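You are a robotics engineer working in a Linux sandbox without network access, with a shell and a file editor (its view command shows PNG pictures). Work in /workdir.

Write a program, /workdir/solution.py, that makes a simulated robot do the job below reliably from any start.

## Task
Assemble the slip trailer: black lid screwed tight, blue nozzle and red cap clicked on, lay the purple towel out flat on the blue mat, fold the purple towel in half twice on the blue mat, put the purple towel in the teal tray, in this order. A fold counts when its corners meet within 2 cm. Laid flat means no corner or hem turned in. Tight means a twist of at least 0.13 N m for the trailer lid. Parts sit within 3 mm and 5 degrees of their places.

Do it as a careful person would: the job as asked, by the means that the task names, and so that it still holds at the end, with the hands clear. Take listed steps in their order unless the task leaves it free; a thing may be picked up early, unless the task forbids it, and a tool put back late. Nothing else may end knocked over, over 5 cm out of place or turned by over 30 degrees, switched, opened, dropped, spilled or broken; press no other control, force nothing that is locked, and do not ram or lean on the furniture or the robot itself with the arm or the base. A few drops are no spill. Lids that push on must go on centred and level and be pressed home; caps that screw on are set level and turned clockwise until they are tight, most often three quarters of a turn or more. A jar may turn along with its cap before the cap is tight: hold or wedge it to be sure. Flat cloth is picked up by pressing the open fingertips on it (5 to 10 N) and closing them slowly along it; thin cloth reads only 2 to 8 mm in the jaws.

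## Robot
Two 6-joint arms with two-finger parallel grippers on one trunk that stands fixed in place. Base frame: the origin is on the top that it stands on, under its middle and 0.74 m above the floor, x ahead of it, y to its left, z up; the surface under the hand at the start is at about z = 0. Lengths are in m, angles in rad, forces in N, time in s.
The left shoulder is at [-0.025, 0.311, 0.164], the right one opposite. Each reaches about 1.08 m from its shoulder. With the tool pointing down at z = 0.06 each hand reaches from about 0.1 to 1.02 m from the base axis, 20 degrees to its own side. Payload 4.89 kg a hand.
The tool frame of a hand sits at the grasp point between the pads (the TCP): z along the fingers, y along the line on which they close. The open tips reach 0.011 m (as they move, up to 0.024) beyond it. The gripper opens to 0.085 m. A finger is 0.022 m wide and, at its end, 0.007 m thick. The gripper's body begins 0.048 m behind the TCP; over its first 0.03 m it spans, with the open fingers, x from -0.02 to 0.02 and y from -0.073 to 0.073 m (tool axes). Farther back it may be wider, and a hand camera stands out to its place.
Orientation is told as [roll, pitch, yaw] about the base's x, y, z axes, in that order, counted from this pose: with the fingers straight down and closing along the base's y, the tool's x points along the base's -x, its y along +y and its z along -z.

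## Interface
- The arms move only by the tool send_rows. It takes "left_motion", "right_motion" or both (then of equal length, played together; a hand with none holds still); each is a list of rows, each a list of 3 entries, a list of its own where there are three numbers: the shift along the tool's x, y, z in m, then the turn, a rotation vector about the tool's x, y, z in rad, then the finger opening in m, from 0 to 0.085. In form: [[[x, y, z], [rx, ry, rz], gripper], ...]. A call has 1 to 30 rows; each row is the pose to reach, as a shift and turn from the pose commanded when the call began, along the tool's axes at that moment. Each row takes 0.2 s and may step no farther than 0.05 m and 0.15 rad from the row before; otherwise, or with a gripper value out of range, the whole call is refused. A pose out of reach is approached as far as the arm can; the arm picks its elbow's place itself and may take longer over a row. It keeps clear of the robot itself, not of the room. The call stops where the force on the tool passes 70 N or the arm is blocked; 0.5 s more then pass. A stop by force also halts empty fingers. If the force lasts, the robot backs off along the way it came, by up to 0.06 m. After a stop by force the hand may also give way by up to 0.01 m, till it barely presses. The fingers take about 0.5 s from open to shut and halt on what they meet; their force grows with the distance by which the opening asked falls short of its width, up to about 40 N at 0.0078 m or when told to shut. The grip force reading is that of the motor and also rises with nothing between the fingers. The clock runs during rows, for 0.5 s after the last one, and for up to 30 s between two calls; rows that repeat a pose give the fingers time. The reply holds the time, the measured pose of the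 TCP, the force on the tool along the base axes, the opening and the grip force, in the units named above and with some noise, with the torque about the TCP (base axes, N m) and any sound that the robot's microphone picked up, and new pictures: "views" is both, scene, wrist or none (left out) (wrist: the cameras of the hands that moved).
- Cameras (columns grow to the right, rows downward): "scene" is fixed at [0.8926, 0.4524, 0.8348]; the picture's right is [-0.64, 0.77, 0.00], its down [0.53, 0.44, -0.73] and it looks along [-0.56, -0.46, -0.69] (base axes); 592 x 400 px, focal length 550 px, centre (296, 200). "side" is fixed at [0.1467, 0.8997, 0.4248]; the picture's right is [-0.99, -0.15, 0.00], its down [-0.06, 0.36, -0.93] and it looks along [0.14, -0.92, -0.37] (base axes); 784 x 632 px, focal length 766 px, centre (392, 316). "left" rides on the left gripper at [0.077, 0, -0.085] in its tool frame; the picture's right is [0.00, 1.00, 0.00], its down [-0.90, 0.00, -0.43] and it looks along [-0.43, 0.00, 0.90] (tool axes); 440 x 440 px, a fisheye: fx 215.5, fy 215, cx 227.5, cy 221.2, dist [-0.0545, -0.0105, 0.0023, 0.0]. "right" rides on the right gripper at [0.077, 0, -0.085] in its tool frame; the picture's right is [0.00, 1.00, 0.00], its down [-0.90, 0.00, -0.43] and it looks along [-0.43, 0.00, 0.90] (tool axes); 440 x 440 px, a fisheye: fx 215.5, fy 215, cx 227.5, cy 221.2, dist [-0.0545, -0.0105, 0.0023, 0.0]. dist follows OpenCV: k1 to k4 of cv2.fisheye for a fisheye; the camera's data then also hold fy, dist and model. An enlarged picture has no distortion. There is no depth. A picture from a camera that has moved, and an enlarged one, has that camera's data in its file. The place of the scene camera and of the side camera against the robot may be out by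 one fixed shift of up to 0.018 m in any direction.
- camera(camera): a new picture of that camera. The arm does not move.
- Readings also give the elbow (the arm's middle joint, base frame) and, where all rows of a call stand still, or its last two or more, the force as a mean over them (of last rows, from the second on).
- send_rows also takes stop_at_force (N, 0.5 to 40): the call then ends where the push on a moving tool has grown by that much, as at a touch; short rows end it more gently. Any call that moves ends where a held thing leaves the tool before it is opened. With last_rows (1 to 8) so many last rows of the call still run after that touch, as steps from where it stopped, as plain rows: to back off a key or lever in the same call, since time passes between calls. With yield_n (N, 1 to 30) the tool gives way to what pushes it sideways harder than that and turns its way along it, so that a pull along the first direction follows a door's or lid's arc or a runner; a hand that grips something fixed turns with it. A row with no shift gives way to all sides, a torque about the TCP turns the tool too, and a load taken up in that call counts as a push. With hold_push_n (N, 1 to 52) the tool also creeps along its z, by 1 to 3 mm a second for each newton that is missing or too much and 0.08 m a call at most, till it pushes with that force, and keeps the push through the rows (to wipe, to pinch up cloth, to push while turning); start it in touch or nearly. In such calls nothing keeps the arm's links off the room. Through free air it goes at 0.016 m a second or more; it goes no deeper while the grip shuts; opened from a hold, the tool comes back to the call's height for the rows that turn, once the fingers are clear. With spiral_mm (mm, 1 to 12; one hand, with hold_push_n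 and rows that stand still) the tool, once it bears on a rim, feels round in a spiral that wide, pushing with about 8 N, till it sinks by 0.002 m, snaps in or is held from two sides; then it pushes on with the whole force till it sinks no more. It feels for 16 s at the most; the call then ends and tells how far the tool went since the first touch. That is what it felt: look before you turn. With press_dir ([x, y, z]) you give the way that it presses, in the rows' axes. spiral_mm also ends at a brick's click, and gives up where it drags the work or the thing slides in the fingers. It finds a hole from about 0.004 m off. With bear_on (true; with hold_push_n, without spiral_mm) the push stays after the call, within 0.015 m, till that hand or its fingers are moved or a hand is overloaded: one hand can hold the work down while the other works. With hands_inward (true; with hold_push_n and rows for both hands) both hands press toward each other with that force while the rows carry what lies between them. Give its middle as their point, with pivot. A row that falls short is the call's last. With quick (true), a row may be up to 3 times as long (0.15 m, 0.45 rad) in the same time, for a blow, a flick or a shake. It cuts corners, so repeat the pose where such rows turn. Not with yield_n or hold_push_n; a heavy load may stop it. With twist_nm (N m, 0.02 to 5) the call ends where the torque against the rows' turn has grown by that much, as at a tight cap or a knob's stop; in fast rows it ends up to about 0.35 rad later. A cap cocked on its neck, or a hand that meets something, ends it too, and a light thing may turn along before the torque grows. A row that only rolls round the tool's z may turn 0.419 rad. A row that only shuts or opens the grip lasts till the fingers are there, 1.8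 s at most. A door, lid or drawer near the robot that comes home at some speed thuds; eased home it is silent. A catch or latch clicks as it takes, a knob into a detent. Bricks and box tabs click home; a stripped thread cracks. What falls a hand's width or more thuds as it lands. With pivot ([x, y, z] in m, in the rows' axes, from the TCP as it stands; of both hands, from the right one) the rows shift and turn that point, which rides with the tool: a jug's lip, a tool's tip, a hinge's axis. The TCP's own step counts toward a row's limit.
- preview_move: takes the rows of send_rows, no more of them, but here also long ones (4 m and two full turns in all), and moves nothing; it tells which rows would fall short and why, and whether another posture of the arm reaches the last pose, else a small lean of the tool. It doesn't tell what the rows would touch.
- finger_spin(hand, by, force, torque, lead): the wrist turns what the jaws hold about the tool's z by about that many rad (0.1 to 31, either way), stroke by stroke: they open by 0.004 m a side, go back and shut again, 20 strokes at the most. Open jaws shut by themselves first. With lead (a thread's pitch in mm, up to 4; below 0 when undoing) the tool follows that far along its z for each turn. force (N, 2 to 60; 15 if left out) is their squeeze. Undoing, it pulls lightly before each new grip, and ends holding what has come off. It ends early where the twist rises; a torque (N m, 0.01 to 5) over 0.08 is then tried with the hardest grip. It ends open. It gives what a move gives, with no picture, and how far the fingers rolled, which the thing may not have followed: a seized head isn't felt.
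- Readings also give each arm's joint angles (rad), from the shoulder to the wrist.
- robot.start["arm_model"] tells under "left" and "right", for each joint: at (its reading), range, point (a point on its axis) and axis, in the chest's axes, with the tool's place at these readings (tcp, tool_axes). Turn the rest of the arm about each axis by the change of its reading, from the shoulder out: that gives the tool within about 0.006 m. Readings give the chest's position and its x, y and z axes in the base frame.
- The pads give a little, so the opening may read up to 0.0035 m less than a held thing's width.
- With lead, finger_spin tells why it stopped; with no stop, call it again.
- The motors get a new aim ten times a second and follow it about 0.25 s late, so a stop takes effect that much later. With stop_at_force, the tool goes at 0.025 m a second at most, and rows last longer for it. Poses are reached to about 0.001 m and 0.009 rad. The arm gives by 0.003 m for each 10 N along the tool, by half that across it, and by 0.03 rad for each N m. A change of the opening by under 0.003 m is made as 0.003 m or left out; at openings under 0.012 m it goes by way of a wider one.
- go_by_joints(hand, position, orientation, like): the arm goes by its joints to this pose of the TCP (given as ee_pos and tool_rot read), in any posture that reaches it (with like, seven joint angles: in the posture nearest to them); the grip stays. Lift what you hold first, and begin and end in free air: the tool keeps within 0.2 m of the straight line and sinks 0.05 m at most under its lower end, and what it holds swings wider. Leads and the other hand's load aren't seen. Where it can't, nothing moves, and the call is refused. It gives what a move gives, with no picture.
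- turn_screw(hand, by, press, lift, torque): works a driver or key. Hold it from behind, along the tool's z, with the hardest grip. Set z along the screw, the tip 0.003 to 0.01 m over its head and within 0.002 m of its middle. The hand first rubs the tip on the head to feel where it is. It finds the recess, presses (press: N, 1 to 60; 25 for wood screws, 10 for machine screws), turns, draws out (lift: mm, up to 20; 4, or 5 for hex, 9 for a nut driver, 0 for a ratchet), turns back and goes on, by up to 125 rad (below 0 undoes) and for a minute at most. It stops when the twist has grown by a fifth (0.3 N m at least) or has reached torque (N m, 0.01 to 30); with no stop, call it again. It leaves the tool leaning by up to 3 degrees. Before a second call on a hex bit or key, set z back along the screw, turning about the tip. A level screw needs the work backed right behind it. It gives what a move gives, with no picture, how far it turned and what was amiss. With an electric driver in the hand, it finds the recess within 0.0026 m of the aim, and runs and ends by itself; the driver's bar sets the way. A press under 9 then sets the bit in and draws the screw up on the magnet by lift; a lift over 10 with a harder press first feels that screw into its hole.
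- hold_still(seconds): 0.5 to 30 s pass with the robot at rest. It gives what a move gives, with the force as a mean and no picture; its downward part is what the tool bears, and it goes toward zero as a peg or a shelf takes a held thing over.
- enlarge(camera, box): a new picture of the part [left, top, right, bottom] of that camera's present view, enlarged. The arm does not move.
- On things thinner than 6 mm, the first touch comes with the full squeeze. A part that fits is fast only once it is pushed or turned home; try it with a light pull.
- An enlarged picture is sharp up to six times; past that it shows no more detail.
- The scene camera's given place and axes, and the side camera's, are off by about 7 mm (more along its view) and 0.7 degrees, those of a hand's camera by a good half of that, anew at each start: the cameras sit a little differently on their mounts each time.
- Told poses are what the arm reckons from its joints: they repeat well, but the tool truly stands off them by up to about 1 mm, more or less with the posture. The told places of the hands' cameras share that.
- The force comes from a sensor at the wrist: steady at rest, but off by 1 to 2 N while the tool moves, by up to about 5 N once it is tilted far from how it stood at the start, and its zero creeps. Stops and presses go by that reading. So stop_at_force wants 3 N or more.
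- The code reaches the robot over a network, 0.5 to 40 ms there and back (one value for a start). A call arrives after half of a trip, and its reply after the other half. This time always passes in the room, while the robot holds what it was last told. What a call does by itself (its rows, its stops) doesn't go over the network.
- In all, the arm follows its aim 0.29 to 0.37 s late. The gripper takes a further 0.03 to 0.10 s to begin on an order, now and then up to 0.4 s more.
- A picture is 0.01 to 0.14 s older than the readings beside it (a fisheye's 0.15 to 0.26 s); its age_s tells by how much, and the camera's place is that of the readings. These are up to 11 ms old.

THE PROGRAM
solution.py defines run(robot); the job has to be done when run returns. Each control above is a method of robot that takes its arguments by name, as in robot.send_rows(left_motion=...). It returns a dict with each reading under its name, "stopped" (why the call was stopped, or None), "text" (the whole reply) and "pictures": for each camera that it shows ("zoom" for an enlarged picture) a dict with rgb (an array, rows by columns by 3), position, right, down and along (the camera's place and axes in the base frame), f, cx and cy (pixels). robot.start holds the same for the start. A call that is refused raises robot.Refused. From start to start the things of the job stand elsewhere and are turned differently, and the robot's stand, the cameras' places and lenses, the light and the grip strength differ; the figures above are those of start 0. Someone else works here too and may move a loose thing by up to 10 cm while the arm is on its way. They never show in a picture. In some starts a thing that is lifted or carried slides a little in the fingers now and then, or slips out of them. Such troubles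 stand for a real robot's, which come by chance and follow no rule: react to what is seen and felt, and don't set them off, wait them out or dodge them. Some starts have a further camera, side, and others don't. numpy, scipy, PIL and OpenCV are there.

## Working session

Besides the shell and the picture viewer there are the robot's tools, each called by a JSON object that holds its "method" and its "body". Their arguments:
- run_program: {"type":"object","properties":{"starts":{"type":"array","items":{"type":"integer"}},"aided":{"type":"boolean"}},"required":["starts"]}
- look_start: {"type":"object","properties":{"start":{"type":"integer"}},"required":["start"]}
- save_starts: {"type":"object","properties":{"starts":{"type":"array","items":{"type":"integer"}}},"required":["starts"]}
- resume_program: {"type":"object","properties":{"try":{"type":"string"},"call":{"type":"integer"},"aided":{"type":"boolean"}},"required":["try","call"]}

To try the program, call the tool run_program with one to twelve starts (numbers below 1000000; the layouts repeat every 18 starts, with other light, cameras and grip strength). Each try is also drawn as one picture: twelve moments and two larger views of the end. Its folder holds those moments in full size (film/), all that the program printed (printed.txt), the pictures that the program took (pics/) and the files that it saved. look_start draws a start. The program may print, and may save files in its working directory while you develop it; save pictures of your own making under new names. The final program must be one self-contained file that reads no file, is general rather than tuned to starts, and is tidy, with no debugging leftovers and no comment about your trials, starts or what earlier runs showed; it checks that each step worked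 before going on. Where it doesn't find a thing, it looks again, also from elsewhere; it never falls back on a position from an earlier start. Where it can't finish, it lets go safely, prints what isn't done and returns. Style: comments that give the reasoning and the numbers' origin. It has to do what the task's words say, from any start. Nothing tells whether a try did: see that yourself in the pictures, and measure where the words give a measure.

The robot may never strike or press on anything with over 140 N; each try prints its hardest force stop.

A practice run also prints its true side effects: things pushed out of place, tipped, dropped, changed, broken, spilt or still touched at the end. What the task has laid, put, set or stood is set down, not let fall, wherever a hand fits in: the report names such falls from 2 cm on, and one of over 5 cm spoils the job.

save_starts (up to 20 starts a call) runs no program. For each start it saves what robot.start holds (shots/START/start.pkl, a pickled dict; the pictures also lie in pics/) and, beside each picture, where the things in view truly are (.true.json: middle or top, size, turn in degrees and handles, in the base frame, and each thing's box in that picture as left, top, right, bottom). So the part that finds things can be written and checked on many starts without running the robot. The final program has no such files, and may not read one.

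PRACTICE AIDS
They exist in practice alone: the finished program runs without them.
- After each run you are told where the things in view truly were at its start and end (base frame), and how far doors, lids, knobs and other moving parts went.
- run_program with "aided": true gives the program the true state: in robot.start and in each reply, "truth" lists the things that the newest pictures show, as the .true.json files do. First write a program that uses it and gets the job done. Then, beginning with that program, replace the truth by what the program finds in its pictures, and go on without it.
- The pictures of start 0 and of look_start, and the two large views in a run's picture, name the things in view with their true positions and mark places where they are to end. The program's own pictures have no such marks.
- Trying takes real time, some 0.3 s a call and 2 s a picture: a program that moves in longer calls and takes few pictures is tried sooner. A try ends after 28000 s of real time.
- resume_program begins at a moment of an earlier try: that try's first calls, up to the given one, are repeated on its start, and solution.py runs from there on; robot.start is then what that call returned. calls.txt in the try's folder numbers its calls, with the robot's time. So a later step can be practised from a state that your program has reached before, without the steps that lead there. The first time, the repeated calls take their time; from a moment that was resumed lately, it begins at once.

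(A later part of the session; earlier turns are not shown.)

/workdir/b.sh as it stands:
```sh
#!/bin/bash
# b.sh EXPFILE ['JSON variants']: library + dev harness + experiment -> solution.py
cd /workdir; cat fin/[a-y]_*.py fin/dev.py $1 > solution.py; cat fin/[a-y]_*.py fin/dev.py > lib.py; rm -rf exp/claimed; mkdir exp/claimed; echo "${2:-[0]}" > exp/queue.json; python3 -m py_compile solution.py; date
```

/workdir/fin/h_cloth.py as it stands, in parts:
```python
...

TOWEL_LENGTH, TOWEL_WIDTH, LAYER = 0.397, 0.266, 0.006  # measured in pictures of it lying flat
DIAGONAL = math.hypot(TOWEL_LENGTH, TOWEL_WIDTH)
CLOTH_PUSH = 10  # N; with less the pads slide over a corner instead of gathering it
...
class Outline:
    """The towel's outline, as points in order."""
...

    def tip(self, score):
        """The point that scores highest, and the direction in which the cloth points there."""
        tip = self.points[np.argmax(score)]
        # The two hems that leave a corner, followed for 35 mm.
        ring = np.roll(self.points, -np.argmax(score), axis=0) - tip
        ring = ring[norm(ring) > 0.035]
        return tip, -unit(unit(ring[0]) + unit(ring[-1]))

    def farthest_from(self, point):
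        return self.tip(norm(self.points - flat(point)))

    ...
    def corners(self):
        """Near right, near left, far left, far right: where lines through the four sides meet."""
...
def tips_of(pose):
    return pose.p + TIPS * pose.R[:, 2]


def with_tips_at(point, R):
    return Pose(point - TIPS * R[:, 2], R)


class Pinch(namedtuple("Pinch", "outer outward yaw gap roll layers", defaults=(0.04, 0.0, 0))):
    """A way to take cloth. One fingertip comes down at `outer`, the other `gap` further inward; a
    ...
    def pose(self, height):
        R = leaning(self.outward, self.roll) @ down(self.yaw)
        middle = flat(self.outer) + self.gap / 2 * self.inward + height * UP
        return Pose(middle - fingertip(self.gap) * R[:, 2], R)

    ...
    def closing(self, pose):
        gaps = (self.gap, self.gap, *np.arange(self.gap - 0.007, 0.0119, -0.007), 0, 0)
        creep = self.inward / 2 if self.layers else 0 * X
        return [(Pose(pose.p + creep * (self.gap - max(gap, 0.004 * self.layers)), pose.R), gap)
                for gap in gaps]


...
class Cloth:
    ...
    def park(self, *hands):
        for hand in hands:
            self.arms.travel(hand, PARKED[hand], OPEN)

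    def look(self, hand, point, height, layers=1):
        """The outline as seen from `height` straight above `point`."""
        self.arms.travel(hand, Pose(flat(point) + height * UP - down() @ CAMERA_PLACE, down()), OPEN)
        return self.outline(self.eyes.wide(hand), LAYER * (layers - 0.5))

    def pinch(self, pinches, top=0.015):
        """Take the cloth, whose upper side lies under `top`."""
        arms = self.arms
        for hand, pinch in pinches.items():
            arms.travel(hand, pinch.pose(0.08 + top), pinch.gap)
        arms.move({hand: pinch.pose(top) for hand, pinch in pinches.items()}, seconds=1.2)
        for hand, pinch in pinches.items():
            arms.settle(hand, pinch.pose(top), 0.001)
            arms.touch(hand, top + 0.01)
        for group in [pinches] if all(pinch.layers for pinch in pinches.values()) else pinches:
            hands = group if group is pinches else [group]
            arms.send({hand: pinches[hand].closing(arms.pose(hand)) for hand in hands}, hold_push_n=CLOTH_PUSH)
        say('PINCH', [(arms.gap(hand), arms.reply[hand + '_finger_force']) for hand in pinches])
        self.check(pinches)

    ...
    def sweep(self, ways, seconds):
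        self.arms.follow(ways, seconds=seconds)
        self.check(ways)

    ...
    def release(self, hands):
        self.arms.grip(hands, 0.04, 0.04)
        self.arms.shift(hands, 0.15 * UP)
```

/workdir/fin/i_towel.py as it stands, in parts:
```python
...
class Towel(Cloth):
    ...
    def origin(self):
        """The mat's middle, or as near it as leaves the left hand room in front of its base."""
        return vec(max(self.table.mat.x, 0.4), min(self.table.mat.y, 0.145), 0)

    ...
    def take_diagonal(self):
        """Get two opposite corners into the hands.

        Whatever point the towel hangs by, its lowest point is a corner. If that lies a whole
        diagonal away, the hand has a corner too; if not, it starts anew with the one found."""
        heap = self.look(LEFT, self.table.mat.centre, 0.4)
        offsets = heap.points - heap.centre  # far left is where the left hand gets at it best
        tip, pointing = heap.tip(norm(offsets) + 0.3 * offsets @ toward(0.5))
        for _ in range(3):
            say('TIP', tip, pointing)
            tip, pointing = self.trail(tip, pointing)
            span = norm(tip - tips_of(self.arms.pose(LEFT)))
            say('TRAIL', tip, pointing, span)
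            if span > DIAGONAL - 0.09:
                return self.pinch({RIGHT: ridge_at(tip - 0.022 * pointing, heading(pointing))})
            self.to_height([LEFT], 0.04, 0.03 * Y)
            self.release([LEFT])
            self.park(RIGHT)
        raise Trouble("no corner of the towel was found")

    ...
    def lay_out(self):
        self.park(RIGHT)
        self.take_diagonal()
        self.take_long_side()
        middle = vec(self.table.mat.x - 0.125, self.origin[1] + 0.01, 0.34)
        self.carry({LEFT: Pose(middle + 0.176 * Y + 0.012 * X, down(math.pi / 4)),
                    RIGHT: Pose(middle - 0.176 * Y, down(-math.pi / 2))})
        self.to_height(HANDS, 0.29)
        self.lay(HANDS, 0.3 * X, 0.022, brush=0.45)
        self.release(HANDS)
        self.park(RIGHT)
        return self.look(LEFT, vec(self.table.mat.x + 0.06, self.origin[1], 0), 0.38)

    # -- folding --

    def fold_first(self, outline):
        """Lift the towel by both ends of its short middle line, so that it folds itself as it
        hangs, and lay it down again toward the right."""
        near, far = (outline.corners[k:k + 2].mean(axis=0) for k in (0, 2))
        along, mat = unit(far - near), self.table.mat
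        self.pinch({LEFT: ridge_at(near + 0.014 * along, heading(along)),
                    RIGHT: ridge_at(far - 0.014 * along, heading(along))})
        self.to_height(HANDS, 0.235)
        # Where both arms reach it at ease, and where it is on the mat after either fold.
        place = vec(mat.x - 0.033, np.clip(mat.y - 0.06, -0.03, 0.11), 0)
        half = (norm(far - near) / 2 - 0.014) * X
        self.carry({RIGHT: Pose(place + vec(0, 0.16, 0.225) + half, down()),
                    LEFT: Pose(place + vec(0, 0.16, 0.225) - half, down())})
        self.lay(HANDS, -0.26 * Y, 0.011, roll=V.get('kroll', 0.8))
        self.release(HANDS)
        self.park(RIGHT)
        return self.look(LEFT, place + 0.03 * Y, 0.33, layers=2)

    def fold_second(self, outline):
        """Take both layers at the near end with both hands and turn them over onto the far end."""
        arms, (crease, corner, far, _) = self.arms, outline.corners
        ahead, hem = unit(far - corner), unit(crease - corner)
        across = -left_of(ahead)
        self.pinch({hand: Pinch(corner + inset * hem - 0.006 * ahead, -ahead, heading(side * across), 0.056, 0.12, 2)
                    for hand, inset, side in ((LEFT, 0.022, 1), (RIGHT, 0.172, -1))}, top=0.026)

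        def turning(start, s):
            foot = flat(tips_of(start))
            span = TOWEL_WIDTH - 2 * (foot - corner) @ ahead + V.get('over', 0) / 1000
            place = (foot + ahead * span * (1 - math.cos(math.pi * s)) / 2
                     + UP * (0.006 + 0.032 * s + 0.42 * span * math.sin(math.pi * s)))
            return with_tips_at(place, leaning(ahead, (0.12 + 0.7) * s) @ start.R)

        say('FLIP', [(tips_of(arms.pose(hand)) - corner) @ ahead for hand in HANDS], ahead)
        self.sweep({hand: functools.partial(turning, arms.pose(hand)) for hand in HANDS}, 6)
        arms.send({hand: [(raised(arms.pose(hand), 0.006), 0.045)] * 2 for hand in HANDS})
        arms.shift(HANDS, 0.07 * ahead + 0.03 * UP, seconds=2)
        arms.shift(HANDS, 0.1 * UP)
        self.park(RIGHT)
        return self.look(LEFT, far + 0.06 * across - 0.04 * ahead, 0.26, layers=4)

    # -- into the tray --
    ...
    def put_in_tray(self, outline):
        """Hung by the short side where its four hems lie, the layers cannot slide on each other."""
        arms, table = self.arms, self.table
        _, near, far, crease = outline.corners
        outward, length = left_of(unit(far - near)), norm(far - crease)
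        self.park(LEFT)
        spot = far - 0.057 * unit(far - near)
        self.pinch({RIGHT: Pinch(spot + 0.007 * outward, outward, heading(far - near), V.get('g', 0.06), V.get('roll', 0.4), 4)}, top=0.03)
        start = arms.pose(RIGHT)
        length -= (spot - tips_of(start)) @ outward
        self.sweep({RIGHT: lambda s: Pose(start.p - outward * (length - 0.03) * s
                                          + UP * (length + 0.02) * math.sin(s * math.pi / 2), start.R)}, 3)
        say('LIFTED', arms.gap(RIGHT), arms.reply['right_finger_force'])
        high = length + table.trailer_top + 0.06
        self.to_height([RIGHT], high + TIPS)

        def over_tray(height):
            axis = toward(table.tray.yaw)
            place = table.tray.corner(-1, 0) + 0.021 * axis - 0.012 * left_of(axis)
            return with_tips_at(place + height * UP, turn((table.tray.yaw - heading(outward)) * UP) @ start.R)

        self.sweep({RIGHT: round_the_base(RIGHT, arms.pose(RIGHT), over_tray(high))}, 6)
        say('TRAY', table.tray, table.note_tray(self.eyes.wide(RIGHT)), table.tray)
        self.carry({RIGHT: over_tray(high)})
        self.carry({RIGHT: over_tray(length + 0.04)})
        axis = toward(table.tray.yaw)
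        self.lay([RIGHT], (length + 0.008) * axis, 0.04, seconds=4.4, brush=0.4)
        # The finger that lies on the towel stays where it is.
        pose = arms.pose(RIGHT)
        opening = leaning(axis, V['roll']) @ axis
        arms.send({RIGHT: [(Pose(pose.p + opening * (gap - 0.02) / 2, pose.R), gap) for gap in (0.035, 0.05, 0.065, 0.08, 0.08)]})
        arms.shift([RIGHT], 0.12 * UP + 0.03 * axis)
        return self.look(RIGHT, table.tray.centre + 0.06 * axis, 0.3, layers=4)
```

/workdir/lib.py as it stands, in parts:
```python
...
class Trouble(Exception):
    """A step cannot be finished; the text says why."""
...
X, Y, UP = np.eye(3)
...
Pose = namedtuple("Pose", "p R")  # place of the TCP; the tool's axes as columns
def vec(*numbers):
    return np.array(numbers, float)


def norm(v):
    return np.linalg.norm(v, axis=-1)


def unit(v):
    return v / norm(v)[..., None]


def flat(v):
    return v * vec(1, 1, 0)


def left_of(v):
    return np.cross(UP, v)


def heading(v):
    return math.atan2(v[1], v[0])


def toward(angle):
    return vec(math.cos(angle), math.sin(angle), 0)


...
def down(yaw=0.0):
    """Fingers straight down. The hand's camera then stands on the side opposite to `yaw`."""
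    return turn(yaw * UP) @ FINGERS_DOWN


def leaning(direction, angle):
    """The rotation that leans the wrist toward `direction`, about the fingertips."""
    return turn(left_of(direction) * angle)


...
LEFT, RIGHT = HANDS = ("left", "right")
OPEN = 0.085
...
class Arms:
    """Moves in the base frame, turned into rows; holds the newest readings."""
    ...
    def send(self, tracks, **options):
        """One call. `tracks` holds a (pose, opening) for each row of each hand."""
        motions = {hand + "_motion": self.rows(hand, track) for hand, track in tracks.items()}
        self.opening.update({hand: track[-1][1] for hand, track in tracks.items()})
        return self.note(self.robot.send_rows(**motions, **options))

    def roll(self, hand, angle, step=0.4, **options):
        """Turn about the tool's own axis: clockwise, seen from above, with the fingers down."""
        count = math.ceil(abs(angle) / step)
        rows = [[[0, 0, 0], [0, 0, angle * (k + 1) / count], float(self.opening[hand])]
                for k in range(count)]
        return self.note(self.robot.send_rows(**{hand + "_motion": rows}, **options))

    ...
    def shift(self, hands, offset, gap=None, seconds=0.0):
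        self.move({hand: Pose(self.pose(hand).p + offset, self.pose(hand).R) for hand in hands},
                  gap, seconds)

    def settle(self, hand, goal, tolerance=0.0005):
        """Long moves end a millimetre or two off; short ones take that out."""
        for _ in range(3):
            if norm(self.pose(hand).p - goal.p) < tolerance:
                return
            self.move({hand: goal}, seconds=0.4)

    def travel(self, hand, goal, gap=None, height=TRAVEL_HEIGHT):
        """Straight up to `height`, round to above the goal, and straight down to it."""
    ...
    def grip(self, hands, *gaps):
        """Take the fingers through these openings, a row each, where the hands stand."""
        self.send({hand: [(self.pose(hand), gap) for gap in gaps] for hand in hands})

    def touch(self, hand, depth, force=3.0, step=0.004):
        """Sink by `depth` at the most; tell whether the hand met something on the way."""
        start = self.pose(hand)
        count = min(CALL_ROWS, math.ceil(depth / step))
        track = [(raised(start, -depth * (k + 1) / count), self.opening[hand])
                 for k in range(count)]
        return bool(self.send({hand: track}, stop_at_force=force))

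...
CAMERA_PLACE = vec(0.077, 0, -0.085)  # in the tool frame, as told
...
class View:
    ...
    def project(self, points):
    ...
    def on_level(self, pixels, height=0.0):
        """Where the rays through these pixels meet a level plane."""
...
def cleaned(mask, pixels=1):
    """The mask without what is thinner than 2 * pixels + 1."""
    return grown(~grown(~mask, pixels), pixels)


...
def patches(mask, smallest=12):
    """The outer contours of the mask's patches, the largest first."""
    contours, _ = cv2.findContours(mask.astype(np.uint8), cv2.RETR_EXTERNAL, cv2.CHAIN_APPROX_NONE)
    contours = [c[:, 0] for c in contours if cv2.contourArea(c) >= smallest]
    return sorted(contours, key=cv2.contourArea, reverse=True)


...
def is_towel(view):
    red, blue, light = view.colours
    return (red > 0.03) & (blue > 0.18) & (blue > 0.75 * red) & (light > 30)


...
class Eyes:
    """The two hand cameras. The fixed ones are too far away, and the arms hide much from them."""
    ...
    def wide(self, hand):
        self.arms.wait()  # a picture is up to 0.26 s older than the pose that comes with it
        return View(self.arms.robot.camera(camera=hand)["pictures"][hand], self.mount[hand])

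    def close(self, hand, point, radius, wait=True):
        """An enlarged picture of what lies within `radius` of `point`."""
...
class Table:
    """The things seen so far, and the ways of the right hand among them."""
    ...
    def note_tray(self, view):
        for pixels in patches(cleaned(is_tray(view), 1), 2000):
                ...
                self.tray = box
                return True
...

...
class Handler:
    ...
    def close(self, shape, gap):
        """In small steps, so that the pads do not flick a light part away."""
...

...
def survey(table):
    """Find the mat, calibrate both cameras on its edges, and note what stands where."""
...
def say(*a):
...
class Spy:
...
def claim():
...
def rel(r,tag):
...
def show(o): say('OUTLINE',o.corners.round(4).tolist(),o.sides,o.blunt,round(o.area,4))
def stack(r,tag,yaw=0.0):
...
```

```bash
cd /workdir && python3 - <<'E'
s=open('fin/h_cloth.py').read()
s=s.replace("TOWEL_LENGTH, TOWEL_WIDTH, LAYER = 0.397, 0.266, 0.006","TOWEL_LENGTH, TOWEL_WIDTH, LAYER = 0.395, 0.276, 0.006")
a=s.index("    def tip(self, score):"); b=s.index("    def farthest_from")
s=s[:a]+'''    def hems(self, score, length):
        """The point that scores highest, and the directions in which the outline leaves it."""
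        tip = self.points[np.argmax(score)]
        ring = np.roll(self.points, -np.argmax(score), axis=0) - tip
        ring = ring[norm(ring) > length]
        return tip, unit(ring[0]), unit(ring[-1])

    def tip(self, score):
        """The point that scores highest, and the direction in which the cloth points there."""
        tip, first, second = self.hems(score, 0.035)
        return tip, -unit(first + second)

'''+s[b:]
a=s.index("    def look(self, hand"); b=s.index("    def pinch(self")
s=s[:a]+'''    def hover(self, hand, point, height, yaw=0.0):
        """Bring the hand's camera `height` straight above `point`."""
        R = down(yaw)
        self.arms.travel(hand, Pose(flat(point) + height * UP - R @ CAMERA_PLACE, R), OPEN)

    def look(self, hand, point, height, layers=1):
        self.hover(hand, point, height)
        return self.outline(self.eyes.wide(hand), LAYER * (layers - 0.5))

    def corner_view(self, hand, corner, height):
        """An enlarged picture of a corner that lies this high, and the outline in it."""
        view = self.eyes.close(hand, flat(corner) + height * UP, 0.055)
        for pixels in patches(cleaned(is_towel(view), 2), 3000):
            return view, Outline(view.on_level(pixels, height))
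        raise Trouble("a corner of the towel is not where it should be")

    def reach(self, hand, corner, height, *directions):
        """The corner of the box, with these axes, that just holds all layers at this corner."""
        points = self.corner_view(hand, corner, height)[1].points
        near = points[norm(points - corner) <= max(0.035, norm(points - corner).min())]
        return sum(direction * (near @ direction).max() for direction in directions)

'''+s[b:]
s=s.replace('''            arms.send({hand: pinches[hand].closing(arms.pose(hand)) for hand in hands}, hold_push_n=CLOTH_PUSH)
''','''            closing = {hand: pinches[hand].closing(arms.pose(hand)) for hand in hands}
            if arms.send(closing, hold_push_n=CLOTH_PUSH):
                arms.grip(hands, 0, 0)  # a stop halts the fingers
''')
open('fin/h_cloth.py','w').write(s)

s=open('fin/i_towel.py').read()
s=s.replace("span > DIAGONAL - 0.09","span > DIAGONAL - 0.058")
s=s.replace('''        self.release(HANDS)
        self.park(RIGHT)
        return self.look(LEFT, vec(self.table.mat.x + 0.06, self.origin[1], 0), 0.38)
''','''        self.release(HANDS)
        return self.check_flat()

    def spread(self, hand, tip, pointing):
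        """A hard pinch can leave a corner rolled up like a cone. Fingers that open on it undo that."""
        arms, across = self.arms, left_of(pointing)
        above = Pinch(tip - 0.022 * pointing + 0.012 * across, across, heading(pointing), 0.024).pose(0.03)
        arms.travel(hand, above, 0.024)
        arms.settle(hand, above, 0.001)
        arms.touch(hand, 0.04)
        arms.send({hand: [(arms.pose(hand), gap) for gap in (0.024, 0.024, *np.arange(0.03, 0.061, 0.006), 0.06)]},
                  hold_push_n=8)
        arms.shift([hand], 0.1 * UP, seconds=1.2)

    def check_flat(self):
        for _ in range(3):
            self.park(RIGHT)
            outline = self.look(LEFT, vec(self.table.mat.x + 0.06, self.origin[1], 0), 0.38)
            angles, tips = [], []
            for corner in outline.corners:
                view, near = self.corner_view(LEFT, corner, LAYER / 2)
                outward = unit(corner - outline.centre)
                tip, first, second = near.hems(near.points @ outward, 0.02)
                angles.append(math.degrees(math.acos(first @ second)))
                tips.append((flat(view.on_level(view.project(tip + LAYER / 2 * UP), 0.025)), -unit(first + second)))
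            say('ANGLES', np.round(angles), outline.blunt)
            worst = int(np.argmin(angles))
            if angles[worst] > 62:
                return outline
            hand = LEFT if worst in (1, 2) else RIGHT
            self.park(LEFT if hand == RIGHT else RIGHT)
            self.spread(hand, *tips[worst])
        raise Trouble("a corner of the towel stays rolled up")
''')
a=s.index("        arms, (crease, corner, far, _)"); b=s.index("        self.sweep({hand: functools.partial(turning")
s=s[:a]+'''        arms, (crease, corner, far, _) = self.arms, outline.corners
        ahead, hem = unit(far - corner), unit(crease - corner)
        self.hover(LEFT, corner + 0.04 * ahead, 0.26, -math.pi / 2)
        corner = self.reach(LEFT, corner, LAYER, -ahead, left_of(ahead))
        far = self.reach(LEFT, far, LAYER, ahead, left_of(ahead))
        say('REACH', corner, far)
        ahead = unit(far - corner)
        across = -left_of(ahead)
        spots = {LEFT: corner + 0.025 * across, RIGHT: outline.corners[1] + 0.172 * hem}
        self.pinch({hand: Pinch(spots[hand] - V.get('out', 4) * 1e-3 * ahead, -ahead, heading(side * across), 0.056, 0.12, 2)
                    for hand, side in ((LEFT, 1), (RIGHT, -1))}, top=0.026)

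        def turning(hand, start, s):
            foot = flat(tips_of(start))
            span = V.get('aim', 227) * 1e-3 - (foot + spots[hand] - 2 * corner) @ ahead
            place = (foot + ahead * span * (1 - math.cos(math.pi * s)) / 2
                     + UP * (0.006 + 0.032 * s + 0.42 * span * math.sin(math.pi * s)))
            return with_tips_at(place, leaning(ahead, (0.12 + V.get('froll', 0.9)) * s) @ start.R)

        say('FLIP', [(tips_of(arms.pose(hand)) - corner) @ ahead for hand in HANDS], ahead)
'''+s[b:]
s=s.replace("functools.partial(turning, arms.pose(hand))","functools.partial(turning, hand, arms.pose(hand))").replace("0.006), 0.045)] * 2","0.006), 0.03)] * 2")
s=s.replace("V.get('g', 0.06)","V.get('g', 0.072)").replace("V['roll']","V.get('roll', 0.4)")
s=s[:s.index("        return self.look(RIGHT, table.tray.centre")]+"        return self.look(RIGHT, table.tray.centre + 0.06 * axis, 0.3, layers=4)\n\n\n"
s=s.replace("        say('TRAY', table.tray, table.note_tray(self.eyes.wide(RIGHT)), table.tray)\n","        table.note_tray(self.eyes.wide(RIGHT))\n")
open('fin/i_towel.py','w').write(s)
E
cat > exp/f4.py <<'E'
V={}
def corner_views(W,hand,c,ahead,yaw):
    for off in (-0.012*ahead,0.04*ahead+0.03*left_of(ahead)):
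        W.hover(hand,c+off,0.25,yaw); W.eyes.close(hand,flat(c)-0.015*(ahead+left_of(ahead))+0.02*UP,0.05)
def run(robot):
    r=Spy(robot); a=Arms(r); e=Eyes(a); T=Table(a,e); W=Towel(T); V.update(claim())
    try:
        survey(T); say('SURVEY',T.mat,T.tray,{s.name:p.centre for s,p in T.parts.items()},e.mount); T.trailer_top=0.124
        r.tag='flat'; o=W.lay_out(); show(o); C,t=rel(r,'flat'); d=lambda i,j:round(1e3*norm(C[i]-C[j]))
        print('FLAT',r.n,'diag',d(0,2),d(1,3),t['lies_open'],t['top_z'])
        r.tag='f1'; o=W.fold_first(o); show(o); C,t=rel(r,'f1'); print('F1',r.n,1e3*(C[2]-C[3]),1e3*(C[1]-C[0]))
        r.tag='f2'; o=W.fold_second(o); show(o); stack(r,'F2'); r.tag='f2c'; corner_views(W,LEFT,o.corners[2],X,0)
        r.tag='tray'; o=W.put_in_tray(o); show(o); stack(r,'TRAY',T.tray.yaw-math.pi/2)
        r.tag='trc'; corner_views(W,RIGHT,o.corners[3],toward(T.tray.yaw-math.pi/2),0)
    except Exception: print(traceback.format_exc()[-400:])
E
./b.sh exp/f4.py '[{"kroll":0.8},{"kroll":1.0},{"kroll":1.2},{"kroll":0.8},{"kroll":1.0},{"kroll":1.2},{"kroll":0.8},{"kroll":1.0},{"kroll":1.2},{"kroll":0.8},{"kroll":1.0},{"kroll":1.2}]'
```

```text
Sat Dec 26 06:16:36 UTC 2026
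```

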